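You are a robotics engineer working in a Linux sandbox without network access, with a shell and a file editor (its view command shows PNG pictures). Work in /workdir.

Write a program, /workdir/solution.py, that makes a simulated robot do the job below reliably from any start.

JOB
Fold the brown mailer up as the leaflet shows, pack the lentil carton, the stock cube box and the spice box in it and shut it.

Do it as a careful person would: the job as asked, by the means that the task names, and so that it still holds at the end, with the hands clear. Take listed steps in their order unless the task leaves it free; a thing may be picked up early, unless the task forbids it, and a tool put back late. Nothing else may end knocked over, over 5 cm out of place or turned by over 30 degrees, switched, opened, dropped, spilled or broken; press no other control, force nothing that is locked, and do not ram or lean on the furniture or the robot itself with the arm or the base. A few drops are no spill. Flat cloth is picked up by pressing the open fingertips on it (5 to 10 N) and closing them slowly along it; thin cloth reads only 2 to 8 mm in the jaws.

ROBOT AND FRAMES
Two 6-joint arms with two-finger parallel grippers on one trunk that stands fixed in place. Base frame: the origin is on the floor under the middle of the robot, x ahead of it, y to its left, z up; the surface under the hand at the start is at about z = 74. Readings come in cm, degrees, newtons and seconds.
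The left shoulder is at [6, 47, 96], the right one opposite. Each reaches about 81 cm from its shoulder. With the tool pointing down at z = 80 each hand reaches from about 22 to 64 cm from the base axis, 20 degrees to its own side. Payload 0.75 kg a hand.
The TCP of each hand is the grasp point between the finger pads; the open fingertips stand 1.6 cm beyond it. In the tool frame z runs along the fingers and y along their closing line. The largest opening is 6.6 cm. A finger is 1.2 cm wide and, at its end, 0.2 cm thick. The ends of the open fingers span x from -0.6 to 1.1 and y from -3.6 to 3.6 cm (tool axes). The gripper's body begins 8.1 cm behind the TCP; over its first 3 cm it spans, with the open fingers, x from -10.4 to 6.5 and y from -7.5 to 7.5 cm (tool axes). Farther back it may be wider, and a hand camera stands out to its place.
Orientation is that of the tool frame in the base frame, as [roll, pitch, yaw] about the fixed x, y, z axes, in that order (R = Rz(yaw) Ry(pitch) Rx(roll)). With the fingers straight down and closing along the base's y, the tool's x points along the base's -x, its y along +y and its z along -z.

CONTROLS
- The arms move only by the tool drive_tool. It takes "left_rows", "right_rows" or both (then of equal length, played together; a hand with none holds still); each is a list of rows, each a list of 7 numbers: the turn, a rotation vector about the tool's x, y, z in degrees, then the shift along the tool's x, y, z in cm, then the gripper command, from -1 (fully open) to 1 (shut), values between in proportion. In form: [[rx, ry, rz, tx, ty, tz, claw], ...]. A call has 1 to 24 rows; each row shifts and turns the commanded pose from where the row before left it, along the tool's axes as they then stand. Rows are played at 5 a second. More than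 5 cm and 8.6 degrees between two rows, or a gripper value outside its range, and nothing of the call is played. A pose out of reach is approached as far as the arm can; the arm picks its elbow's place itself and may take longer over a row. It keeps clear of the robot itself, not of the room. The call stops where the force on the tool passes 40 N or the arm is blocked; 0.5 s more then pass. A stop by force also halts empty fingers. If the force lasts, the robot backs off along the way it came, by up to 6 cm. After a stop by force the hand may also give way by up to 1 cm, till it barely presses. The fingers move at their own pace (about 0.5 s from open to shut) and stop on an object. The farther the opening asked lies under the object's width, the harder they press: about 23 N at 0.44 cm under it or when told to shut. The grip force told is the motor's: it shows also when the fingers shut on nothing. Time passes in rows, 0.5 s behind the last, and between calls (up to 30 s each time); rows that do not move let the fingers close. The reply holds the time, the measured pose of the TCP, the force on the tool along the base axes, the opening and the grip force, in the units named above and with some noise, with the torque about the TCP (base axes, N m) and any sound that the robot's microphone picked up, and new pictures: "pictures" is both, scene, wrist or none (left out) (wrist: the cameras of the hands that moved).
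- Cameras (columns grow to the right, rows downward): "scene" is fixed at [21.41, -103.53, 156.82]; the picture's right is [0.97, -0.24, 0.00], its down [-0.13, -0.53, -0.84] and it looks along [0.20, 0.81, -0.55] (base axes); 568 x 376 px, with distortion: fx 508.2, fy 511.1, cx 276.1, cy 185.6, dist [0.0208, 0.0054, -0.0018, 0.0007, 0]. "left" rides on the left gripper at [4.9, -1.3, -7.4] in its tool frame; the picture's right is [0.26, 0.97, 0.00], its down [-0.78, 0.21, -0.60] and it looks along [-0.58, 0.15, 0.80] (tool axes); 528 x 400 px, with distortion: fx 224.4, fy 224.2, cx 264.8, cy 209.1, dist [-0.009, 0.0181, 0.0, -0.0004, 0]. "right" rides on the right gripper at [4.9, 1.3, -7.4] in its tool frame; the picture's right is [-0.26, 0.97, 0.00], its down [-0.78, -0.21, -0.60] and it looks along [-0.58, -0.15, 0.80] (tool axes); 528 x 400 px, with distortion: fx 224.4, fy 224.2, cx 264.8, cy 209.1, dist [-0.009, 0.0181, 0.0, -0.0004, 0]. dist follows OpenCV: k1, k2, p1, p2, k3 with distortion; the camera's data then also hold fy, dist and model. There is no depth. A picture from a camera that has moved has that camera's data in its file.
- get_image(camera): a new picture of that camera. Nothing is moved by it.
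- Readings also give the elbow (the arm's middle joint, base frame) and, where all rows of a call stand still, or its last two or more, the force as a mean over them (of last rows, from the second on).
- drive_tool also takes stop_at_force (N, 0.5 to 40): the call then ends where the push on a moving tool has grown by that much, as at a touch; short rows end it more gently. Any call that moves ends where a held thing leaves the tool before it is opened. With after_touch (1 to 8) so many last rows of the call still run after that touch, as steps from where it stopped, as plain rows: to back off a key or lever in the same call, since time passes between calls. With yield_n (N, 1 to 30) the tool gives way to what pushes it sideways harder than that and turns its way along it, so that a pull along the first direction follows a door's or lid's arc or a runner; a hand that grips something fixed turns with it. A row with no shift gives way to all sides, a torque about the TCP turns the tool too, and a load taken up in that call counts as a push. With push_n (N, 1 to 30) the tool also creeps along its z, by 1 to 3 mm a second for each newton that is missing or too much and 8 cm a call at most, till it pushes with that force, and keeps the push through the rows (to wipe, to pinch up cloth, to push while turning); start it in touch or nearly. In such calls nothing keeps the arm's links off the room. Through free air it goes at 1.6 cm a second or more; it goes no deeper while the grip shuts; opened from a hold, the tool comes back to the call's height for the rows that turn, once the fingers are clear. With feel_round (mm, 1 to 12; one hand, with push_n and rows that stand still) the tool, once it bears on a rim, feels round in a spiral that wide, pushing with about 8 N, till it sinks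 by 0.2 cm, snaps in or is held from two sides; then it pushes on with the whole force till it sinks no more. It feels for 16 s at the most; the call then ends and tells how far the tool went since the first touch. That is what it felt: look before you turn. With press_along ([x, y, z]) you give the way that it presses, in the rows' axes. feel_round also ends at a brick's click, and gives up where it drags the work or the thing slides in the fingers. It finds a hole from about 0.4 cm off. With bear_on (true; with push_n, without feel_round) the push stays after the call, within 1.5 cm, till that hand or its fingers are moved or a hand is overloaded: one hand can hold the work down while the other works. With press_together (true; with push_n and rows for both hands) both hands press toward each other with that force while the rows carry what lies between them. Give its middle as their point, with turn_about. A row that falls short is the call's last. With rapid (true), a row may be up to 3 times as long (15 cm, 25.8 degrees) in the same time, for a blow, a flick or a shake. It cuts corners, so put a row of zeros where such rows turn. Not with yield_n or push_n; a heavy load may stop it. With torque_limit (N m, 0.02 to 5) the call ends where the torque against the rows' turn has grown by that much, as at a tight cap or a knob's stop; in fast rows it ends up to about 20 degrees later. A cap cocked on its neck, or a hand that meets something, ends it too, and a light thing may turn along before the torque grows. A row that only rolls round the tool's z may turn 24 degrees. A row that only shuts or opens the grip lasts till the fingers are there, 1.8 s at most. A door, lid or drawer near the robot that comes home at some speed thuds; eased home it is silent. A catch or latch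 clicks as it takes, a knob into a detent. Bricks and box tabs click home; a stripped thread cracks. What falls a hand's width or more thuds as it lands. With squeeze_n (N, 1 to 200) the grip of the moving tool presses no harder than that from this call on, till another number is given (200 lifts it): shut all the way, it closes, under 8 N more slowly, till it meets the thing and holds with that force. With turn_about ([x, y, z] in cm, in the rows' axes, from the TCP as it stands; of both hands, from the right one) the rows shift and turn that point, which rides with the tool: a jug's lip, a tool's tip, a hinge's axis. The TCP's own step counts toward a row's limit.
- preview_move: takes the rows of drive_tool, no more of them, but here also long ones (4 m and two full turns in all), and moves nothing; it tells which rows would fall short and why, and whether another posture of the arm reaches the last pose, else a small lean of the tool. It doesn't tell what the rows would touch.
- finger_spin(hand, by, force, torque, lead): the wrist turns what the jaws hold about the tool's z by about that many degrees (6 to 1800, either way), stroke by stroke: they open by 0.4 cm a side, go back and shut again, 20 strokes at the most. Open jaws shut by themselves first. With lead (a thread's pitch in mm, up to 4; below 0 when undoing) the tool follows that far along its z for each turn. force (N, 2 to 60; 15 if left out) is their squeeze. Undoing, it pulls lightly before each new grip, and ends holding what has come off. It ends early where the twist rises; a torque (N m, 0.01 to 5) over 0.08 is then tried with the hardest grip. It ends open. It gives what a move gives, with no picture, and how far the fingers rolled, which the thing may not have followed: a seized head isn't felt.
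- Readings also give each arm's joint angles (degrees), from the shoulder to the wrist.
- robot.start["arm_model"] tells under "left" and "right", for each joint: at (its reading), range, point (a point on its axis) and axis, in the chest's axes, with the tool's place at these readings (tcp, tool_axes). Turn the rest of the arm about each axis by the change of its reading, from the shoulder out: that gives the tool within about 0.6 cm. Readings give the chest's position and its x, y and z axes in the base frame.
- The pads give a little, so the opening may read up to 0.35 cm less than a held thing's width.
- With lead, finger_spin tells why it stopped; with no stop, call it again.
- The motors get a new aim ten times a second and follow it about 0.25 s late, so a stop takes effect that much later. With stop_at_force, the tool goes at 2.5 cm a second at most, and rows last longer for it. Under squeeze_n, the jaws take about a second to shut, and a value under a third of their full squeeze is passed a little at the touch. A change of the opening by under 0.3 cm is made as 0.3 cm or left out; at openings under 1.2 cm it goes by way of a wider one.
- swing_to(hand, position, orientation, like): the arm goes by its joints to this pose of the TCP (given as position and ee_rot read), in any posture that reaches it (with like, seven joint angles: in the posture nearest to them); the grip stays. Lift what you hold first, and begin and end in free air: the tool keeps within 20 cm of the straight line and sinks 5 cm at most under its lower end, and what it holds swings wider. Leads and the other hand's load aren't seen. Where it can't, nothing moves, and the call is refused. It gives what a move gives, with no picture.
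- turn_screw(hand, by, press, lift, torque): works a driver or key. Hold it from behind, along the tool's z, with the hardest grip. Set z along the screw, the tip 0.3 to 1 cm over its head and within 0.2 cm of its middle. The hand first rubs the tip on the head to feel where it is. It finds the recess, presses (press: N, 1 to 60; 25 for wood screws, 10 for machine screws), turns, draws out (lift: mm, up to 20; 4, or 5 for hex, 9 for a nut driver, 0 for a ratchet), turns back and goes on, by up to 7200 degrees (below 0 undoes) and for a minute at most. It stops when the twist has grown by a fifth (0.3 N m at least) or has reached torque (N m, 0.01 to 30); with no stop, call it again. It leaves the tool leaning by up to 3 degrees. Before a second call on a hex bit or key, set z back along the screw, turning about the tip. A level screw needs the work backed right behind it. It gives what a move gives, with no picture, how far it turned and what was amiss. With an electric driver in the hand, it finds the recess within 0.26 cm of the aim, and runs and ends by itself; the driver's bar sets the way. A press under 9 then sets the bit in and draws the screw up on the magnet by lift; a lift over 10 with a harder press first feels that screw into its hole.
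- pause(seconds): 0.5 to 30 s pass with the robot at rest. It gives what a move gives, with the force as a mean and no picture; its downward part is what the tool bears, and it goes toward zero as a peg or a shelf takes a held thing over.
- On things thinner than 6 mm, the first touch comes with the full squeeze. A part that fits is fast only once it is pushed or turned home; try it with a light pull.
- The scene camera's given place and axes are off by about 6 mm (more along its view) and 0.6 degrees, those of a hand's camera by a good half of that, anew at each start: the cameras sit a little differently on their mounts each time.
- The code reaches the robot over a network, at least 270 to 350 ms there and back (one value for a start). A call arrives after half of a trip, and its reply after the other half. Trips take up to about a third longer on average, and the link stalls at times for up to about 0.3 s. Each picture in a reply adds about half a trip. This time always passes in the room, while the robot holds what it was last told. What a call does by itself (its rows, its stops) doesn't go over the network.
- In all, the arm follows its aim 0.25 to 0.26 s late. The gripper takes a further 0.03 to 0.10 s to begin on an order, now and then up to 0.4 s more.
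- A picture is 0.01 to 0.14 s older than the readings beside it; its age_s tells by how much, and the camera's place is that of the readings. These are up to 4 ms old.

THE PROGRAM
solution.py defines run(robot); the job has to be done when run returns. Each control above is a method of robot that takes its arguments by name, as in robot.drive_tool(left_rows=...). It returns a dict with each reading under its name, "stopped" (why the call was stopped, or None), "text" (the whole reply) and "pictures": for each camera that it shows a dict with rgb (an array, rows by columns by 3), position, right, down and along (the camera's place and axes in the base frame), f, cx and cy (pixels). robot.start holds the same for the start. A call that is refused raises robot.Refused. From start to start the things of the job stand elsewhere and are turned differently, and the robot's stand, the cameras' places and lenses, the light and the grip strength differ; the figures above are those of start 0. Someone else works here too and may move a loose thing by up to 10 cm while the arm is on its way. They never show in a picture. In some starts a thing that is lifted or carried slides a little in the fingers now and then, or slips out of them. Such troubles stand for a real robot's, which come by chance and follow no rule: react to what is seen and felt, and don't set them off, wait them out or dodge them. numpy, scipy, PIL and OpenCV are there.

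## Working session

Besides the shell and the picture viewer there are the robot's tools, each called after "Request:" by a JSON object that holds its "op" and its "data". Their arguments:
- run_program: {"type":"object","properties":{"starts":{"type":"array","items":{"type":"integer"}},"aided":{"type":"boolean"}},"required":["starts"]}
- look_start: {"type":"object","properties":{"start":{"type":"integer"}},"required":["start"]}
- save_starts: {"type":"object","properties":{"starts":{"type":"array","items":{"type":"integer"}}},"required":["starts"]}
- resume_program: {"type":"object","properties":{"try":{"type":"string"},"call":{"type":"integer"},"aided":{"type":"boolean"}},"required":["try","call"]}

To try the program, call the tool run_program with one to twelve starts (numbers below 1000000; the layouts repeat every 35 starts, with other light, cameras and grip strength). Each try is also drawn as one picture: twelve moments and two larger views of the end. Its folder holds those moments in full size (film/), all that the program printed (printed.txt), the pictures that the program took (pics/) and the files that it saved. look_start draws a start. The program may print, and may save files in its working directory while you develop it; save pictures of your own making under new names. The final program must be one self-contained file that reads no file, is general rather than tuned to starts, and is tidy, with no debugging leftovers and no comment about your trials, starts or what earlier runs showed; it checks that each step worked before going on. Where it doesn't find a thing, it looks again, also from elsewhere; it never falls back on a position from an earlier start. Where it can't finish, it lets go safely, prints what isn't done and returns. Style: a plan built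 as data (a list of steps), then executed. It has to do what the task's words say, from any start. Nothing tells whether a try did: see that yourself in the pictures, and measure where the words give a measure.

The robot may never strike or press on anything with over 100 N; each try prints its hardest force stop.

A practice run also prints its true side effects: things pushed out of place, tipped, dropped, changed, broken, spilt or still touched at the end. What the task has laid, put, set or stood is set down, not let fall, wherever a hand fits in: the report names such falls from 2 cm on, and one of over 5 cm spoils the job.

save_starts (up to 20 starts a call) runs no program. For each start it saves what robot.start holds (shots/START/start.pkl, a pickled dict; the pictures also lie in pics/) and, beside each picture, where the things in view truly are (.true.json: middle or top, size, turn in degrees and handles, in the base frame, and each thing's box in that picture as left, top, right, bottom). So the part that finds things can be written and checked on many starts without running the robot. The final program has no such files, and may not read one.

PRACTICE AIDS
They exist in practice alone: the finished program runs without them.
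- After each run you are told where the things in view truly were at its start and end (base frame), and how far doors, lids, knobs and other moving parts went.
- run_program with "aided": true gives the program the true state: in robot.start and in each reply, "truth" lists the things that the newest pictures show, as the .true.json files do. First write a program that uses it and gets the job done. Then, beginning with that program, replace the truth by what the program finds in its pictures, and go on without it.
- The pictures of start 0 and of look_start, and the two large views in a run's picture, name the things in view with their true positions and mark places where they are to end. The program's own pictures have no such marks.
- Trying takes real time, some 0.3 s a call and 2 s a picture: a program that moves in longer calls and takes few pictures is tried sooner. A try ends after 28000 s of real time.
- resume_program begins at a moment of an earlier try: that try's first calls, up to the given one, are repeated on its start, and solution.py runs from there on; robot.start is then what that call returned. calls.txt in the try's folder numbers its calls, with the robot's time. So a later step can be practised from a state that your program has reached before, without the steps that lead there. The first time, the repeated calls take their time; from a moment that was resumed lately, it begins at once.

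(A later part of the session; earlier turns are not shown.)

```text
truly, at the end (base frame, cm): brown mailer middle [29.3, -2.8, 74.2], turned -66.0 degrees; lentil carton middle [50.1, 36.9, 74.9], turned -82.0 degrees; brown mailer inside top [29.7, -2.7, 74.3], turned -66.0 degrees; stock cube box middle [55.7, 28.4, 74.9], turned -71.0 degrees; spice box middle [58.9, -21.9, 74.9], turned -90.0 degrees; brown mailer left inner wall middle [21.6, 14.7, 74.2], turned to -0.0 degrees (shut 90.0, open 0.0); brown mailer right front ear middle [26.3, -17.4, 74.2], turned to 0.0 degrees (shut 90.0, open 0.0); brown mailer left wall top middle [22.9, 11.8, 74.2], turned to 0.4 degrees (shut 90.0, open 0.0); brown mailer left outer wall middle [24.2, 8.8, 74.2], turned to 0.0 degrees (shut 90.0, open 0.0); brown mailer left back ear middle [32.4, 11.7, 74.2], turned to 0.0 degrees (shut 90.0, open 0.0); eight-sided hub middle [26.0, -38.5, 77.9], turned -90.0 degrees; brown mailer right inner wall middle [37.0, -20.4, 74.2], turned to -0.0 degrees (shut 90.0, open 0.0); brown mailer right wall top middle [35.8, -17.5, 74.2], turned to 0.3 degrees (shut 90.0, open 0.0); brown mailer right outer wall middle [34.5, -14.5, 74.1], turned to -0.0 degrees (shut 90.0, open 0.0); brown mailer left front ear middle [16.5, 4.7, 74.2], turned to 0.0 degrees (shut 90.0, open 0.0); brown mailer left lid wing middle [41.0, 14.2, 74.2], turned to -0.0 degrees (shut 90.0, open 0.0)
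truly, parts that move: brown mailer right back ear turns from 90 (shut) to 0 (open) degrees: 0 at the start, 0 to 0 on the way, 0 at the end; brown mailer right outer wall turns from 90 (shut) to 0 (open) degrees: -0 at the start, -0 to -0 on the way, -0 at the end; brown mailer right wall top turns from 90 (shut) to 0 (open) degrees: 0 at the start, 0 to 0.3 on the way, 0.3 at the end; brown mailer right inner wall turns from 90 (shut) to 0 (open) degrees: 0 at the start, 0 to 0 on the way, -0 at the end; brown mailer right lid wing turns from 90 (shut) to 0 (open) degrees: 0 at the start, 0 to 0 on the way, 0 at the end; brown mailer back wall turns from 90 (shut) to 0 (open) degrees: -0 at the start, -0 to -0 on the way, 0 at the end; brown mailer right front ear turns from 90 (shut) to 0 (open) degrees: -0 at the start, -0 to -0 on the way, 0 at the end; brown mailer left back ear turns from 90 (shut) to 0 (open) degrees: 0 at the start, 0 to 0 on the way, 0 at the end
FAILED at 4 slide the blank between the hands: a pose was out of reach

start 15: the program ran to its end; ended at 1060 s after 535 calls; force stops 1, the hardest at 40 N; side effects: none; picture: runs/070_start15/film.png
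truly, at the start (base frame, cm): brown mailer middle [32.6, -7.4, 74.1], turned -62.0 degrees; lentil carton middle [42.3, 30.7, 74.9], turned -53.0 degrees; brown mailer inside top [33.0, -7.2, 74.3], turned -62.0 degrees; stock cube box middle [42.4, 18.3, 74.9], turned -99.0 degrees; spice box middle [56.9, -23.3, 74.9], turned -75.0 degrees; brown mailer right outer wall middle [38.6, -18.7, 74.1], turned to -0.0 degrees (shut 90.0, open 0.0); brown mailer right wall top middle [40.1, -21.5, 74.1], turned to 0.0 degrees (shut 90.0, open 0.0); brown mailer right inner wall middle [41.6, -24.4, 74.1], turned to 0.0 degrees (shut 90.0, open 0.0); brown mailer right front ear middle [30.7, -22.2, 74.1], turned to -0.0 degrees (shut 90.0, open 0.0); brown mailer right back ear middle [46.0, -14.0, 74.1], turned to 0.0 degrees (shut 90.0, open 0.0); brown mailer front wall middle [24.9, -11.5, 74.1], turned to 0.0 degrees (shut 90.0, open 0.0); brown mailer back wall middle [40.4, -3.3, 74.1], turned to -0.0 degrees (shut 90.0, open 0.0); marble foot middle [40.0, -38.5, 76.7], turned -90.0 degrees; eight-sided hub middle [26.0, -38.5, 77.9], turned -90.0 degrees; brown mailer right lid wing middle [53.2, -8.8, 74.1], turned to 0.0 degrees (shut 90.0, open 0.0); brown mailer left back ear middle [34.6, 7.3, 74.1], turned to 0.0 degrees (shut 90.0, open 0.0)
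truly, at the end (base frame, cm): brown mailer middle [31.6, 1.4, 80.0], turned 17.0 degrees; lentil carton middle [50.1, 36.2, 74.9], turned -82.0 degrees; brown mailer inside top [31.6, 1.6, 79.7], turned 17.0 degrees; stock cube box middle [55.9, 27.7, 74.9], turned -82.0 degrees; spice box middle [58.5, -22.8, 74.9], turned -90.0 degrees; brown mailer front wall middle [30.8, 4.2, 86.0], turned to 88.4 degrees (shut 90.0, open 0.0); brown mailer right front ear middle [40.0, 6.9, 83.4], turned to 89.0 degrees (shut 90.0, open 0.0); brown mailer right inner wall middle [40.0, 10.3, 80.1], turned to 52.4 degrees (shut 90.0, open 0.0); brown mailer left inner wall middle [22.0, 1.8, 80.1], turned to 98.8 degrees (shut 90.0, open 0.0); brown mailer left outer wall middle [21.4, 1.4, 80.1], turned to 89.6 degrees (shut 90.0, open 0.0); brown mailer right wall top middle [43.0, 9.9, 80.1], turned to 56.9 degrees (shut 90.0, open 0.0); brown mailer right outer wall middle [42.1, 6.9, 80.1], turned to 51.7 degrees (shut 90.0, open 0.0); brown mailer left wall top middle [20.8, 4.4, 80.1], turned to 80.4 degrees (shut 90.0, open 0.0); brown mailer tuck flap middle [26.0, 20.5, 74.2], turned to -0.2 degrees (shut 90.0, open 0.0); brown mailer right lid wing middle [38.7, 15.7, 74.2], turned to 0.0 degrees (shut 90.0, open 0.0); brown mailer back wall middle [30.8, 4.3, 74.1], turned to 89.7 degrees (shut 90.0, open 0.0)
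truly, parts that move: brown mailer right outer wall turns from 90 (shut) to 0 (open) degrees: -0 at the start, -0.2 to 90.5 on the way, 51.7 at the end; brown mailer right wall top turns from 90 (shut) to 0 (open) degrees: 0 at the start, 0 to 98.7 on the way, 56.9 at the end; brown mailer right inner wall turns from 90 (shut) to 0 (open) degrees: 0 at the start, 0 to 92.8 on the way, 52.4 at the end; brown mailer right front ear turns from 90 (shut) to 0 (open) degrees: -0 at the start, -36.8 to 157.9 on the way, 89 at the end; brown mailer right back ear turns from 90 (shut) to 0 (open) degrees: 0 at the start, -14.3 to 163.7 on the way, 89.1 at the end; brown mailer front wall turns from 90 (shut) to 0 (open) degrees: 0 at the start, 0 to 149.1 on the way, 88.4 at the end; brown mailer back wall turns from 90 (shut) to 0 (open) degrees: -0 at the start, -0.1 to 148.5 on the way, 89.7 at the end; brown mailer right lid wing turns from 90 (shut) to 0 (open) degrees: 0 at the start, -1.5 to 0 on the way, 0 at the end
FAILED at 17 roll the right side in: the mailer cannot be made out

start 16: the program ran to its end; ended at 1377 s after 657 calls; force stops 0; side effects: none; picture: runs/070_start16/film.png
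truly, at the start (base frame, cm): brown mailer middle [29.2, -1.9, 74.1], turned -108.0 degrees; lentil carton middle [48.4, 29.4, 74.9], turned -96.0 degrees; brown mailer inside top [29.6, -2.0, 74.3], turned -108.0 degrees; stock cube box middle [61.2, 17.0, 74.9], turned -71.0 degrees; spice box middle [55.7, -24.5, 74.9], turned -79.0 degrees; brown mailer left inner wall middle [35.2, 16.3, 74.1], turned to 0.0 degrees (shut 90.0, open 0.0); brown mailer left wall top middle [34.2, 13.3, 74.1], turned to 0.0 degrees (shut 90.0, open 0.0); brown mailer right outer wall middle [25.2, -14.0, 74.1], turned to -0.0 degrees (shut 90.0, open 0.0); brown mailer left outer wall middle [33.2, 10.2, 74.1], turned to -0.0 degrees (shut 90.0, open 0.0); brown mailer back wall middle [37.6, -4.7, 74.1], turned to -0.0 degrees (shut 90.0, open 0.0); brown mailer front wall middle [20.8, 0.8, 74.1], turned to 0.0 degrees (shut 90.0, open 0.0); brown mailer right wall top middle [24.2, -17.1, 74.1], turned to 0.0 degrees (shut 90.0, open 0.0); brown mailer right back ear middle [33.6, -16.1, 74.1], turned to 0.0 degrees (shut 90.0, open 0.0); brown mailer right front ear middle [17.2, -10.7, 74.1], turned to -0.0 degrees (shut 90.0, open 0.0); brown mailer left back ear middle [41.2, 6.9, 74.1], turned to 0.0 degrees (shut 90.0, open 0.0); brown mailer left front ear middle [24.7, 12.3, 74.1], turned to -0.0 degrees (shut 90.0, open 0.0)
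truly, at the end (base frame, cm): brown mailer right wall top middle [38.6, -7.8, 80.0], turned to 82.7 degrees (shut 90.0, open 0.0); brown mailer left wall top middle [38.8, 11.2, 79.9], turned to 92.7 degrees (shut 90.0, open 0.0); brown mailer right outer wall middle [38.6, -8.1, 77.1], turned to 89.6 degrees (shut 90.0, open 0.0); brown mailer left outer wall middle [38.8, 11.6, 77.1], turned to 89.5 degrees (shut 90.0, open 0.0); brown mailer right inner wall middle [38.6, -7.4, 77.2], turned to 96.5 degrees (shut 90.0, open 0.0); brown mailer right lid wing middle [38.6, -6.8, 77.6], turned to 95.6 degrees (shut 90.0, open 0.0); brown mailer left inner wall middle [38.8, 10.9, 77.1], turned to 86.6 degrees (shut 90.0, open 0.0); brown mailer left lid wing middle [38.8, 10.2, 77.6], turned to 95.8 degrees (shut 90.0, open 0.0); eight-sided hub middle [26.0, -38.5, 77.9], turned -90.0 degrees; brown mailer lid middle [38.7, 1.7, 79.7], turned to 91.0 degrees (shut 90.0, open 0.0); brown mailer front wall middle [32.7, 1.8, 77.0], turned to 89.1 degrees (shut 90.0, open 0.0); brown mailer tuck flap middle [33.0, 1.8, 76.9], turned to 88.5 degrees (shut 90.0, open 0.0); marble foot middle [40.0, -38.5, 76.7], turned -90.0 degrees; brown mailer back wall middle [44.5, 1.7, 77.1], turned to 91.3 degrees (shut 90.0, open 0.0); yoghurt maker cover middle [34.2, 56.0, 79.6], turned 180.0 degrees; square post middle [54.5, -43.0, 75.2], turned -98.0 degrees
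truly, parts that move: brown mailer left inner wall turns from 90 (shut) to 0 (open) degrees: 0 at the start, 0 to 105.5 on the way, 86.6 at the end; brown mailer left wall top turns from 90 (shut) to 0 (open) degrees: 0 at the start, 0 to 98.8 on the way, 92.7 at the end; brown mailer right outer wall turns from 90 (shut) to 0 (open) degrees: -0 at the start, -0.2 to 90.5 on the way, 89.6 at the end; brown mailer left outer wall turns from 90 (shut) to 0 (open) degrees: -0 at the start, -0.2 to 90.6 on the way, 89.5 at the end; brown mailer back wall turns from 90 (shut) to 0 (open) degrees: -0 at the start, -0.6 to 148.4 on the way, 91.3 at the end; brown mailer front wall turns from 90 (shut) to 0 (open) degrees: 0 at the start, 0 to 149.7 on the way, 89.1 at the end; brown mailer right wall top turns from 90 (shut) to 0 (open) degrees: 0 at the start, -0.1 to 98.3 on the way, 82.7 at the end; brown mailer right back ear turns from 90 (shut) to 0 (open) degrees: 0 at the start, -14.4 to 162.8 on the way, 89.5 at the end
done

start 17: the program ran to its end; ended at 1486 s after 718 calls; force stops 0; side effects: none; picture: runs/070_start17/film.png
truly, at the start (base frame, cm): brown mailer middle [29.4, 1.7, 74.1], turned -100.0 degrees; lentil carton middle [47.7, 27.0, 74.9], turned -77.0 degrees; brown mailer inside top [29.8, 1.6, 74.3], turned -100.0 degrees; stock cube box middle [54.5, 17.1, 74.9], turned -94.0 degrees; spice box middle [55.5, -20.5, 74.9], turned -85.0 degrees; brown mailer right back ear middle [35.7, -11.8, 74.1], turned to 0.0 degrees (shut 90.0, open 0.0); brown mailer left inner wall middle [32.8, 20.5, 74.1], turned to 0.0 degrees (shut 90.0, open 0.0); brown mailer right outer wall middle [27.1, -10.9, 74.1], turned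 to -0.0 degrees (shut 90.0, open 0.0); brown mailer back wall middle [38.0, 0.1, 74.1], turned to -0.0 degrees (shut 90.0, open 0.0); brown mailer left wall top middle [32.3, 17.4, 74.1], turned to 0.0 degrees (shut 90.0, open 0.0); brown mailer right wall top middle [26.5, -14.0, 74.1], turned to 0.0 degrees (shut 90.0, open 0.0); brown mailer right lid wing middle [44.7, -12.1, 74.1], turned to 0.0 degrees (shut 90.0, open 0.0); brown mailer left outer wall middle [31.7, 14.2, 74.1], turned to -0.0 degrees (shut 90.0, open 0.0); brown mailer left back ear middle [40.1, 12.0, 74.1], turned to 0.0 degrees (shut 90.0, open 0.0); brown mailer right inner wall middle [25.9, -17.2, 74.1], turned to 0.0 degrees (shut 90.0, open 0.0); brown mailer lid middle [46.5, -1.5, 74.1], turned to -0.0 degrees (shut 90.0, open 0.0)
truly, at the end (base frame, cm): brown mailer middle [39.3, 1.6, 74.1], turned -89.0 degrees; lentil carton middle [39.4, 6.4, 75.2], turned -91.0 degrees; stock cube box middle [40.1, -3.5, 75.2], turned -88.0 degrees; spice box middle [39.4, 1.3, 75.2], turned -89.0 degrees; brown mailer left lid wing middle [38.9, 10.2, 81.6], turned to 93.4 degrees (shut 90.0, open 0.0); brown mailer right lid wing middle [39.2, -6.8, 81.6], turned to 97.9 degrees (shut 90.0, open 0.0); brown mailer left wall top middle [39.2, 11.1, 79.9], turned to 94.0 degrees (shut 90.0, open 0.0); brown mailer right wall top middle [39.4, -7.9, 80.0], turned to 82.8 degrees (shut 90.0, open 0.0); brown mailer left outer wall middle [39.2, 11.4, 77.1], turned to 89.6 degrees (shut 90.0, open 0.0); brown mailer right outer wall middle [39.4, -8.3, 77.1], turned to 89.6 degrees (shut 90.0, open 0.0); brown mailer left inner wall middle [39.2, 10.7, 77.1], turned to 85.3 degrees (shut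 90.0, open 0.0); brown mailer right inner wall middle [39.4, -7.6, 77.2], turned to 96.5 degrees (shut 90.0, open 0.0); brown mailer tuck flap middle [33.3, 1.5, 85.6], turned to 54.7 degrees (shut 90.0, open 0.0); brown mailer lid middle [40.4, 1.6, 83.2], turned to 53.8 degrees (shut 90.0, open 0.0); eight-sided hub middle [26.0, -38.5, 77.9], turned -90.0 degrees; brown mailer front wall middle [33.5, 1.5, 77.0], turned to 90.9 degrees (shut 90.0, open 0.0)
truly, parts that move: brown mailer right back ear turns from 90 (shut) to 0 (open) degrees: 0 at the start, -14.4 to 162.8 on the way, 89.5 at the end; brown mailer left inner wall turns from 90 (shut) to 0 (open) degrees: 0 at the start, -0.1 to 109 on the way, 85.3 at the end; brown mailer right outer wall turns from 90 (shut) to 0 (open) degrees: -0 at the start, -0.2 to 90.5 on the way, 89.6 at the end; brown mailer back wall turns from 90 (shut) to 0 (open) degrees: -0 at the start, -0 to 148.5 on the way, 91.3 at the end; brown mailer left wall top turns from 90 (shut) to 0 (open) degrees: 0 at the start, 0 to 98.7 on the way, 94 at the end; brown mailer right wall top turns from 90 (shut) to 0 (open) degrees: 0 at the start, -0.1 to 98.8 on the way, 82.8 at the end; brown mailer right lid wing turns from 90 (shut) to 0 (open) degrees: 0 at the start, -1.6 to 169.9 on the way, 97.9 at the end; brown mailer left outer wall turns from 90 (shut) to 0 (open) degrees: -0 at the start, -0.2 to 90.5 on the way, 89.6 at the end
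FAILED at 29 shut the lid: it does not look right

start 18: the program ran to its end; ended at 1427 s after 684 calls; force stops 0; side effects: none; picture: runs/070_start18/film.png
truly, at the start (base frame, cm): brown mailer middle [30.1, -4.7, 74.1], turned -65.0 degrees; lentil carton middle [41.8, 26.2, 74.9], turned -90.0 degrees; brown mailer inside top [30.5, -4.5, 74.3], turned -65.0 degrees; stock cube box middle [50.8, 19.6, 74.9], turned -92.0 degrees; spice box middle [50.2, -14.4, 74.9], turned -92.0 degrees; brown mailer left lid wing middle [41.6, 12.5, 74.1], turned to 0.0 degrees (shut 90.0, open 0.0); brown mailer left back ear middle [33.0, 9.9, 74.1], turned to 0.0 degrees (shut 90.0, open 0.0); brown mailer left inner wall middle [22.1, 12.7, 74.1], turned to 0.0 degrees (shut 90.0, open 0.0); brown mailer left wall top middle [23.5, 9.8, 74.1], turned to 0.0 degrees (shut 90.0, open 0.0); brown mailer left outer wall middle [24.8, 6.9, 74.1], turned to -0.0 degrees (shut 90.0, open 0.0); brown mailer lid middle [46.0, 2.6, 74.1], turned to -0.0 degrees (shut 90.0, open 0.0); brown mailer back wall middle [38.1, -1.0, 74.1], turned to -0.0 degrees (shut 90.0, open 0.0); brown mailer tuck flap middle [53.5, 6.0, 74.1], turned to -0.0 degrees (shut 90.0, open 0.0); brown mailer front wall middle [22.2, -8.4, 74.1], turned to 0.0 degrees (shut 90.0, open 0.0); brown mailer right outer wall middle [35.5, -16.3, 74.1], turned to -0.0 degrees (shut 90.0, open 0.0); brown mailer left front ear middle [17.2, 2.7, 74.1], turned to -0.0 degrees (shut 90.0, open 0.0)
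truly, at the end (base frame, cm): brown mailer middle [39.6, 1.4, 74.1], turned -90.0 degrees; lentil carton middle [40.2, 6.1, 75.2], turned -91.0 degrees; stock cube box middle [39.8, -3.9, 75.2], turned -90.0 degrees; spice box middle [40.1, 1.0, 75.2], turned -91.0 degrees; brown mailer left lid wing middle [39.4, 10.0, 81.6], turned to 92.7 degrees (shut 90.0, open 0.0); brown mailer right lid wing middle [39.3, -7.1, 81.6], turned to 96.8 degrees (shut 90.0, open 0.0); brown mailer right wall top middle [39.5, -8.1, 80.0], turned to 82.1 degrees (shut 90.0, open 0.0); brown mailer left wall top middle [39.6, 10.9, 80.0], turned to 82.2 degrees (shut 90.0, open 0.0); brown mailer right outer wall middle [39.5, -8.5, 77.1], turned to 89.6 degrees (shut 90.0, open 0.0); brown mailer left outer wall middle [39.6, 11.2, 77.1], turned to 89.6 degrees (shut 90.0, open 0.0); brown mailer right inner wall middle [39.5, -7.8, 77.2], turned to 97.2 degrees (shut 90.0, open 0.0); brown mailer left inner wall middle [39.6, 10.5, 77.2], turned to 97.0 degrees (shut 90.0, open 0.0); brown mailer tuck flap middle [33.6, 1.4, 85.7], turned to 53.8 degrees (shut 90.0, open 0.0); brown mailer lid middle [40.7, 1.4, 83.2], turned to 53.8 degrees (shut 90.0, open 0.0); eight-sided hub middle [26.0, -38.5, 77.9], turned -90.0 degrees; brown mailer front wall middle [33.7, 1.4, 77.0], turned to 91.0 degrees (shut 90.0, open 0.0)
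truly, parts that move: brown mailer left lid wing turns from 90 (shut) to 0 (open) degrees: 0 at the start, 0 to 161 on the way, 92.7 at the end; brown mailer left back ear turns from 90 (shut) to 0 (open) degrees: 0 at the start, -37.8 to 161.3 on the way, 89.5 at the end; brown mailer left inner wall turns from 90 (shut) to 0 (open) degrees: 0 at the start, -0.1 to 109.3 on the way, 97 at the end; brown mailer left wall top turns from 90 (shut) to 0 (open) degrees: 0 at the start, 0 to 98.9 on the way, 82.2 at the end; brown mailer left outer wall turns from 90 (shut) to 0 (open) degrees: -0 at the start, -0.2 to 90.6 on the way, 89.6 at the end; brown mailer lid turns from 90 (shut) to 0 (open) degrees: -0 at the start, -5 to 86.4 on the way, 53.8 at the end; brown mailer back wall turns from 90 (shut) to 0 (open) degrees: -0 at the start, -0 to 148.4 on the way, 91.2 at the end; brown mailer tuck flap turns from 90 (shut) to 0 (open) degrees: -0 at the start, -0.4 to 119.1 on the way, 53.8 at the end
FAILED at 29 shut the lid: it does not look right

start 19: the program ran to its end; ended at 1505 s after 722 calls; force stops 0; side effects: none; picture: runs/070_start19/film.png
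truly, at the start (base frame, cm): brown mailer middle [31.0, -2.4, 74.1], turned -100.0 degrees; lentil carton middle [39.4, 33.0, 74.9], turned -97.0 degrees; brown mailer inside top [31.3, -2.5, 74.3], turned -100.0 degrees; stock cube box middle [47.1, 21.1, 74.9], turned -111.0 degrees; spice box middle [52.3, -23.5, 74.9], turned -117.0 degrees; brown mailer left inner wall middle [34.4, 16.4, 74.1], turned to 0.0 degrees (shut 90.0, open 0.0); brown mailer right outer wall middle [28.6, -15.0, 74.1], turned to -0.0 degrees (shut 90.0, open 0.0); brown mailer right back ear middle [37.3, -15.9, 74.1], turned to 0.0 degrees (shut 90.0, open 0.0); brown mailer right wall top middle [28.1, -18.1, 74.1], turned to 0.0 degrees (shut 90.0, open 0.0); brown mailer left wall top middle [33.8, 13.3, 74.1], turned to 0.0 degrees (shut 90.0, open 0.0); brown mailer right inner wall middle [27.5, -21.3, 74.1], turned to 0.0 degrees (shut 90.0, open 0.0); brown mailer left outer wall middle [33.3, 10.1, 74.1], turned to -0.0 degrees (shut 90.0, open 0.0); brown mailer back wall middle [39.6, -4.0, 74.1], turned to -0.0 degrees (shut 90.0, open 0.0); brown mailer right front ear middle [20.2, -12.7, 74.1], turned to -0.0 degrees (shut 90.0, open 0.0); brown mailer left back ear middle [41.7, 7.9, 74.1], turned to 0.0 degrees (shut 90.0, open 0.0); brown mailer right lid wing middle [46.3, -16.2, 74.1], turned to 0.0 degrees (shut 90.0, open 0.0)
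truly, at the end (base frame, cm): brown mailer middle [40.3, 1.2, 74.1], turned -91.0 degrees; lentil carton middle [40.4, 6.0, 75.2], turned -93.0 degrees; stock cube box middle [40.5, -3.8, 75.2], turned -92.0 degrees; spice box middle [40.2, 1.1, 75.2], turned -93.0 degrees; brown mailer left lid wing middle [40.2, 9.7, 81.6], turned to 93.8 degrees (shut 90.0, open 0.0); brown mailer right lid wing middle [40.0, -7.2, 81.6], turned to 98.6 degrees (shut 90.0, open 0.0); brown mailer right wall top middle [40.2, -8.4, 80.0], turned to 84.5 degrees (shut 90.0, open 0.0); brown mailer left wall top middle [40.4, 10.7, 80.0], turned to 90.2 degrees (shut 90.0, open 0.0); brown mailer right outer wall middle [40.2, -8.7, 77.1], turned to 89.6 degrees (shut 90.0, open 0.0); brown mailer left outer wall middle [40.4, 11.0, 77.1], turned to 89.5 degrees (shut 90.0, open 0.0); brown mailer right inner wall middle [40.2, -8.0, 77.2], turned to 94.8 degrees (shut 90.0, open 0.0); brown mailer left inner wall middle [40.4, 10.3, 77.1], turned to 89.1 degrees (shut 90.0, open 0.0); brown mailer tuck flap middle [34.3, 1.2, 85.7], turned to 53.9 degrees (shut 90.0, open 0.0); brown mailer lid middle [41.4, 1.2, 83.2], turned to 53.8 degrees (shut 90.0, open 0.0); eight-sided hub middle [26.0, -38.5, 77.9], turned -90.0 degrees; brown mailer front wall middle [34.5, 1.2, 77.0], turned to 90.9 degrees (shut 90.0, open 0.0)
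truly, parts that move: brown mailer left inner wall turns from 90 (shut) to 0 (open) degrees: 0 at the start, 0 to 107.7 on the way, 89.1 at the end; brown mailer right outer wall turns from 90 (shut) to 0 (open) degrees: -0 at the start, -0.2 to 90.5 on the way, 89.6 at the end; brown mailer right back ear turns from 90 (shut) to 0 (open) degrees: 0 at the start, -17.2 to 161.9 on the way, 89.5 at the end; brown mailer right wall top turns from 90 (shut) to 0 (open) degrees: 0 at the start, -0.2 to 98.3 on the way, 84.5 at the end; brown mailer left wall top turns from 90 (shut) to 0 (open) degrees: 0 at the start, -0.1 to 98.6 on the way, 90.2 at the end; brown mailer right inner wall turns from 90 (shut) to 0 (open) degrees: 0 at the start, 0 to 106.8 on the way, 94.8 at the end; brown mailer left outer wall turns from 90 (shut) to 0 (open) degrees: -0 at the start, -0.2 to 90.6 on the way, 89.5 at the end; brown mailer back wall turns from 90 (shut) to 0 (open) degrees: -0 at the start, -0 to 149.5 on the way, 91.3 at the end
FAILED at 29 shut the lid: it does not look right

start 20: the program ran to its end; ended at 1427 s after 698 calls; force stops 0; side effects: none; picture: runs/070_start20/film.png
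truly, at the start (base frame, cm): brown mailer middle [33.1, -6.1, 74.1], turned -83.0 degrees; lentil carton middle [50.3, 28.6, 74.9], turned -106.0 degrees; brown mailer inside top [33.5, -6.0, 74.3], turned -83.0 degrees; stock cube box middle [49.8, 18.0, 74.9], turned -99.0 degrees; spice box middle [50.7, -25.7, 74.9], turned -94.0 degrees; brown mailer right outer wall middle [34.6, -18.7, 74.1], turned to -0.0 degrees (shut 90.0, open 0.0); brown mailer right wall top middle [35.0, -22.0, 74.1], turned to 0.0 degrees (shut 90.0, open 0.0); brown mailer right back ear middle [43.1, -17.1, 74.1], turned to 0.0 degrees (shut 90.0, open 0.0); brown mailer right inner wall middle [35.3, -25.1, 74.1], turned to 0.0 degrees (shut 90.0, open 0.0); brown mailer right front ear middle [25.9, -19.1, 74.1], turned to -0.0 degrees (shut 90.0, open 0.0); brown mailer back wall middle [41.8, -5.0, 74.1], turned to -0.0 degrees (shut 90.0, open 0.0); brown mailer right lid wing middle [51.8, -14.8, 74.1], turned to 0.0 degrees (shut 90.0, open 0.0); brown mailer left inner wall middle [30.8, 13.0, 74.1], turned to 0.0 degrees (shut 90.0, open 0.0); brown mailer left wall top middle [31.2, 9.8, 74.1], turned to 0.0 degrees (shut 90.0, open 0.0); brown mailer front wall middle [24.4, -7.1, 74.1], turned to 0.0 degrees (shut 90.0, open 0.0); brown mailer left outer wall middle [31.6, 6.6, 74.1], turned to -0.0 degrees (shut 90.0, open 0.0)
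truly, at the end (base frame, cm): brown mailer middle [40.0, 1.7, 74.1], turned -90.0 degrees; lentil carton middle [40.0, 6.3, 75.2], turned -92.0 degrees; stock cube box middle [40.8, -3.5, 75.2], turned -90.0 degrees; spice box middle [40.0, 1.5, 75.2], turned -92.0 degrees; brown mailer left lid wing middle [39.8, 10.3, 81.6], turned to 92.9 degrees (shut 90.0, open 0.0); brown mailer right lid wing middle [39.8, -6.7, 81.6], turned to 96.6 degrees (shut 90.0, open 0.0); brown mailer left wall top middle [40.1, 11.2, 80.0], turned to 82.5 degrees (shut 90.0, open 0.0); brown mailer right wall top middle [40.0, -7.8, 80.0], turned to 84.0 degrees (shut 90.0, open 0.0); brown mailer left outer wall middle [40.1, 11.6, 77.1], turned to 89.6 degrees (shut 90.0, open 0.0); brown mailer right outer wall middle [40.0, -8.1, 77.1], turned to 89.6 degrees (shut 90.0, open 0.0); brown mailer left inner wall middle [40.1, 10.9, 77.2], turned to 96.7 degrees (shut 90.0, open 0.0); brown mailer right inner wall middle [40.0, -7.4, 77.2], turned to 95.3 degrees (shut 90.0, open 0.0); brown mailer tuck flap middle [34.0, 1.7, 85.7], turned to 53.1 degrees (shut 90.0, open 0.0); brown mailer lid middle [41.1, 1.7, 83.3], turned to 53.7 degrees (shut 90.0, open 0.0); eight-sided hub middle [26.0, -38.5, 77.9], turned -90.0 degrees; brown mailer front wall middle [34.2, 1.7, 77.0], turned to 91.0 degrees (shut 90.0, open 0.0)
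truly, parts that move: brown mailer right outer wall turns from 90 (shut) to 0 (open) degrees: -0 at the start, -0.2 to 90.5 on the way, 89.6 at the end; brown mailer right wall top turns from 90 (shut) to 0 (open) degrees: 0 at the start, -0.2 to 99.1 on the way, 84 at the end; brown mailer right back ear turns from 90 (shut) to 0 (open) degrees: 0 at the start, -13.4 to 161.3 on the way, 89.5 at the end; brown mailer right inner wall turns from 90 (shut) to 0 (open) degrees: 0 at the start, 0 to 106.2 on the way, 95.3 at the end; brown mailer right front ear turns from 90 (shut) to 0 (open) degrees: -0 at the start, -36.7 to 159.9 on the way, 89.5 at the end; brown mailer back wall turns from 90 (shut) to 0 (open) degrees: -0 at the start, -0 to 147.9 on the way, 91.3 at the end; brown mailer right lid wing turns from 90 (shut) to 0 (open) degrees: 0 at the start, -1.5 to 167.8 on the way, 96.6 at the end; brown mailer left inner wall turns from 90 (shut) to 0 (open) degrees: 0 at the start, 0 to 109.2 on the way, 96.7 at the end
FAILED at 29 shut the lid: it does not look right
```

```bash
cd /workdir; python3 sum.py 70-70; grep -l SPOILED runs/070*/dev.txt; for s in 9 11 17 18 19 20 34 10 16; do echo $s; grep -h "tuck_flap\|shut_lid" runs/070_start$s/moves.txt | awk '{$2="";print}' | cut -c1-75 | grep -v " l " | head -14 | sed -n '2,5p;9,12p'; done
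```

```text
070_start10 | done | err 0.2 q 0.64
    5:16 6:19 7:17 8:16 9:82 11:83 12:93,93 13:98,93 14:88,90 15:80,99cc 17:81,98cc 22:le 2.7..7.7 st -7.8..-3.3 23:le 3.0..8.1 st -8.5..-3.9 sp -2.7..1.8 24:le 2.3..7.4 st -7.0..-2.5 sp -2.4..2.2 26:95 27:98 29:91,88
070_start11 | FAILED at 29 shut the lid: it does not look right | err 0.2 q 0.75
    4x2: 5:16 6:19 7:14 8:16 9:83 10x2: 11:84 12:91,92 13:94,94 14:85,90 15:81,98cc 17x2:58,59>80,99cc 22:le 2.5..7.5 st -8.0..-3.5 23:le 2.9..8.0 st -8.5..-3.9 sp -3.0..1.6 24:le 2.1..7.3 st -7.2..-2.4 sp -2.6..2.1 26:94 27:99 29x3:53,52>54,54>54,53
070_start13 | FAILED at 4 slide the blank between the hands: a pose was out of reach | err 0.1 q 0.84
    4x7: !a pose was out of reach !a pose was out of reach !a pose was out of reach !a pose was out of reach !a pose was out of reach !a pose was out of reach !a pose was out of reach
070_start15 | FAILED at 17 roll the right side in: the mailer cannot be made out | err 15.5 q 0.05
    5:15 6:19 7:16 8:17 9:83 10x2: 11:81 12:91,94 13:94,95 14:88,88 15:80,99cc 17x3:57,53>57,52>57,52 !stopped in row 3 (left hand): the force on the too !the mailer cannot be made out !the box has slid from under the holding hand !the mailer cannot be made out !the box has slid from under the holding hand !the mailer cannot be made out
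070_start16 | done | err 0.1 q 0.53
    4x2: 5:15 6:19 7:15 8:17 9:81 10x2: 11:82 12:92,94 13:96,94 14:89,88 15:81,98cc 17:81,98cc 22:le 2.6..7.6 st -8.1..-3.6 23:le 2.8..8.2 st -8.4..-3.9 sp -2.9..1.6 24:le 2.1..7.1 st -7.2..-2.6 sp -2.6..1.9 26:97 27:98 29:91,88
070_start17 | FAILED at 29 shut the lid: it does not look right | err 0.2 q 0.75
    1x2: !the lentil carton is no longer where it was 4x2: 5:16 6:19 7:16 8:16 9:83 10x3: 11:84 12:92,94 13:94,94 14:87,89 15:81,98cc 17:80,99cc 22:le 2.0..7.4 st -8.4..-3.9 23:le 2.3..7.5 st -8.9..-4.3 sp -3.3..1.2 24x2:le 2.4..7.5 st -7.2..-2.6 sp -2.5..2.1 26:94 27:98 29x3:53,54>54,54>54,55
070_start18 | FAILED at 29 shut the lid: it does not look right | err 0.1 q 0.7
    1x2: !the lentil carton is no longer where it was 5:16 6:18 7:16 8:16 9:82 10x2: 11:82 12:93,93 13:96,93 14:88,89 15:80,99cc 17:81,98cc 22:le 2.3..7.5 st -8.1..-3.5 23:le 2.6..7.6 st -8.2..-3.7 sp -2.6..2.2 24:le 2.2..7.4 st -7.2..-2.5 sp -2.5..2.1 26:93 27:98 29x3:53,54>54,55>54,54
070_start19 | FAILED at 29 shut the lid: it does not look right | err 0.2 q 0.7
    2: !stopped in row 1 (left hand): the held thing left  5:17 6:20 7:17 8:17 9:82 10x2: 11:85 12:92,93 13:95,94 14:86,91 15:80,99cc 17x2:58,59>80,99cc 22:le 2.3..7.3 st -7.9..-3.4 23:le 2.8..8.1 st -8.6..-4.1 sp -2.8..1.8 24:le 2.1..7.4 st -7.1..-2.4 sp -2.5..2.3 26:94 27:99 29x3:53,52>54,54>54,54
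070_start20 | FAILED at 29 shut the lid: it does not look right | err 0.2 q 0.61
    5:15 6:18 7:16 8:16 9:80 10x2: 11:86 12:92,93 13:96,93 14:86,88 15:81,98cc 17:81,98cc 21x2: !stopped in row 6 (left hand): the held thing left  22:le 2.6..7.8 st -8.4..-3.9 23:le 2.7..8.0 st -8.8..-4.2 sp -3.1..1.5 24:le 2.0..7.2 st -7.2..-2.7 sp -2.5..2.0 26:93 27:97 29x3:53,54>54,53>54,53
070_start34 | done | err 0.2 q 0.76
    5:17 6:19 7:15 8:16 9:83 11:84 12:92,93 13:96,94 14:86,90 15:80,99cc 17:79,100 18:cc 22:le 2.4..7.5 st -7.7..-3.2 23:le 3.1..8.4 st -8.5..-3.9 sp -2.6..2.0 24:le 1.9..7.1 st -7.3..-2.7 sp -2.6..1.9 26:93 27:97 29:91,88
070_start6 | FAILED at 27 fold the right wing in: it does not look right | err 0.2 q 0.69
    2x2: !the stock cube box is no longer where it was 5:15 6:19 7:14 8:18 9:82 10x2: 11:84 12:90,94 13:95,94 14:85,90 15:80,99cc 17:80,99cc 22:le 2.5..7.7 st -8.2..-3.6 23:le 2.9..8.0 st -8.3..-3.8 sp -2.8..1.8 24:le 2.3..7.5 st -7.0..-2.4 sp -2.3..2.3 26:93 27x3:100>103>103
070_start9 | FAILED at 29 shut the lid: it does not look right | err 0.2 q 0.6
    5:17 6:19 7:17 8:17 9:83 10x2: 11:85 12:91,94 13:95,95 14x3:80,89>80,89>80,89 15:80,99cc 17:82,98cc 22:le 2.5..7.5 st -8.0..-3.5 23:le 2.9..8.1 st -8.3..-3.8 sp -2.7..1.8 24:le 2.0..7.0 st -7.4..-2.7 sp -2.7..1.8 26:94 27:99 29x3:53,51>54,53>54,54
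runs/070_start11/dev.txt
runs/070_start17/dev.txt
runs/070_start18/dev.txt
runs/070_start20/dev.txt
9
#671  r [ 5.9 -0.8 16.2] e[ 0.5 -0. 0.5] r1 w5.07 F[-8. -5. 8.]
#672  r [-2.7 -0.6 11.2] e[-0.2 0.1 0. ] r1 w3.81 F[-1. -0. 6.]
#673  r [-3.7 -0.8 7.8] e[-0.1 -0. -0.2] r0 w3.42 F[-0. 2. 4.]
#675  r [-4.8 -0.7 8.8] e[ 0.3 -0. 0.2] r1 w5.99 F[ 0. -0. -3.]
#693  r [-5. -0.8 8.7] e[ 0.2 -0.1 0.1] r0 w5.99 F[-0. 0. -1.]
#694  r [-5.3 -0.6 6.6] e[0.3 0.2 0.3] r1 w6.02 F[-2. -4. 9.]
#696  r [ -3. -15.8 17. ] e[-0. 0.2 -0. ] r0 w5.99 F[ 6. 3. -3.]
#710  r [-3.4 -0.7 8.4] e[0.2 0. 0.4] r1 w3.33 F[-1. -1. 10.]
11
#702  r [-5.3 -0.7 6.7] e[0.3 0. 0.3] r1 w6.05 F[-3. -5. 9.]
#704  r [ -2.9 -15.8 17.3] e[0.1 0.2 0.3] r0 w6.03 F[ 7. 3. -3.]
#717  r [-3.3 -0.7 8.4] e[0.3 0. 0.4] r1 w3.34 F[-1. -0. 9.]
#719  r [-5.1 -0.8 8.6] e[ 0.1 -0.1 0. ] r0 w6.02 F[-1. 0. -3.]
#738  r [-5. -0.8 8.6] e[ 0.2 -0.1 -0. ] r1 w6.02 F[-1. -0. -3.]
#739  r [-5.4 -0.6 6.6] e[0.2 0.1 0.3] r1 w6.02 F[-4. -6. 10.]
#741  r [ -2.8 -16. 17.2] e[0.2 0. 0.2] r0 w6.02 F[ 6. 3. -4.]
17
#672  r [-5.3 -0.6 6.7] e[0.3 0.1 0.3] r1 w6.07 F[-2. -3. 10.]
#674  r [ -2.9 -16. 16.9] e[ 0.1 0. -0.1] r0 w6.05 F[ 6. 3. -4.]
#687  r [-3.4 -0.7 8.3] e[ 0.3 -0. 0.3] r1 w3.36 F[-1. -1. 9.]
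#689  r [-4.9 -0.8 8.7] e[ 0.2 -0.1 0.1] r0 w6.05 F[ 0. 0. -5.]
#708  r [-4.9 -0.8 8.7] e[ 0.2 -0. 0.1] r0 w6.0 F[-1. -1. -3.]
#709  r [-5.2 -0.6 6.6] e[0.4 0.1 0.3] r1 w6.0 F[-2. -3. 7.]
#711  r [ -3. -16. 16.9] e[-0. 0. -0.1] r0 w6.0 F[ 6. 2. -4.]
18
#638  r [-5.3 -0.6 6.7] e[0.3 0.1 0.4] r2 w6.02 F[-4. -4. 9.]
#640  r [ -2.9 -16. 17.1] e[ 0.1 -0. 0.1] r0 w5.99 F[ 5. 4. -3.]
#653  r [-3.4 -0.8 8.4] e[ 0.3 -0. 0.4] r1 w3.36 F[-1. -2. 9.]
#655  r [-5. -0.8 8.6] e[ 0.2 -0.1 -0.1] r0 w6.02 F[-1. -0. -3.]
#674  r [-4.9 -0.9 8.7] e[ 0.3 -0.1 0.1] r0 w6.02 F[ 0. 1. -3.]
#675  r [-5.3 -0.7 6.8] e[0.3 0. 0.4] r1 w6.02 F[-2. -4. 10.]
#677  r [ -2.9 -16. 17. ] e[ 0.1 -0. 0. ] r0 w5.99 F[ 5. 3. -4.]
19
#671  r [ 5.3 -0.8 15.9] e[ 0.2 -0. 0.2] r1 w5.05 F[-9. -3. 6.]
#672  r [-2.8 -0.6 11.5] e[-0.3 0.1 0.4] r0 w3.77 F[-0. 2. 3.]
#673  r [-3.6 -0.8 7.9] e[ 0. -0.1 -0.1] r0 w3.33 F[1. 3. 4.]
#675  r [-4.7 -0.9 8.8] e[ 0.5 -0.2 0.2] r1 w5.97 F[ 1. -0. -2.]
#693  r [-5.1 -0.7 8.6] e[ 0.1 0. -0.1] r0 w6.0 F[-1. -0. -2.]
#694  r [-5.2 -0.7 6.6] e[ 0.4 -0. 0.3] r1 w6.0 F[-3. -5. 9.]
#696  r [ -3.1 -16. 17. ] e[-0.1 0. -0. ] r0 w5.97 F[ 6. 3. -4.]
#710  r [-3.4 -0.7 8.4] e[0.2 0. 0.4] r1 w3.33 F[-0. 1. 9.]
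20
#652  r [-5.4 -0.7 6.8] e[0.2 0. 0.4] r1 w6.04 F[-2. -3. 10.]
#654  r [ -3.1 -16. 17.1] e[-0.1 0. 0.1] r0 w6.04 F[ 2. 2. -3.]
#667  r [-3.5 -0.7 8.4] e[0.1 0.1 0.4] r1 w3.33 F[-1. -1. 10.]
#669  r [-4.9 -0.8 8.7] e[ 0.3 -0.1 0.1] r1 w6.01 F[ 0. 1. -3.]
#688  r [-4.8 -0.8 8.8] e[ 0.3 -0. 0.2] r1 w6.04 F[-1. 0. -2.]
#689  r [-5.2 -0.7 6.8] e[0.4 0.1 0.4] r1 w6.04 F[-3. -3. 10.]
#691  r [ -3. -16. 17.1] e[ 0. -0. 0.1] r0 w6.01 F[ 5. 3. -4.]
34
#571  r [ 5.1 -0.7 16. ] e[0.2 0.1 0.3] r1 w5.04 F[-7. -3. 7.]
#572  r [-2.4 -0.6 11.7] e[0.1 0.1 0.6] r1 w3.84 F[1. 1. 5.]
#573  r [-3.7 -0.6 8. ] e[-0. 0.1 0. ] r0 w3.36 F[1. 2. 5.]
#575  r [-4.7 -0.8 8.8] e[ 0.5 -0.1 0.2] r1 w6.0 F[ 1. -1. -2.]
10
#573  r [ 5. -0.7 15.8] e[0.1 0.1 0.2] r1 w5.02 F[-8. -3. 6.]
#574  r [-2.4 -0.6 11.7] e[0.1 0.1 0.5] r1 w3.77 F[2. 1. 4.]
#575  r [-3.7 -0.6 8. ] e[-0.1 0.1 -0. ] r1 w3.31 F[1. 2. 4.]
#577  r [-4.7 -0.8 8.9] e[ 0.4 -0.1 0.3] r1 w6.07 F[-1. -0. -2.]
16
#644  r [ 5.2 -0.8 15.8] e[ 0.3 -0.1 0.2] r1 w5.05 F[-7. -4. 5.]
#645  r [-2.3 -0.6 11.8] e[0.2 0.2 0.6] r1 w3.79 F[ 0. -0. 4.]
#646  r [-3.7 -0.6 8. ] e[-0.1 0.1 0. ] r0 w3.31 F[-1. 2. 6.]
#648  r [-4.6 -0.8 8.9] e[ 0.5 -0.1 0.3] r1 w6.08 F[ 1. -0. -2.]
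```

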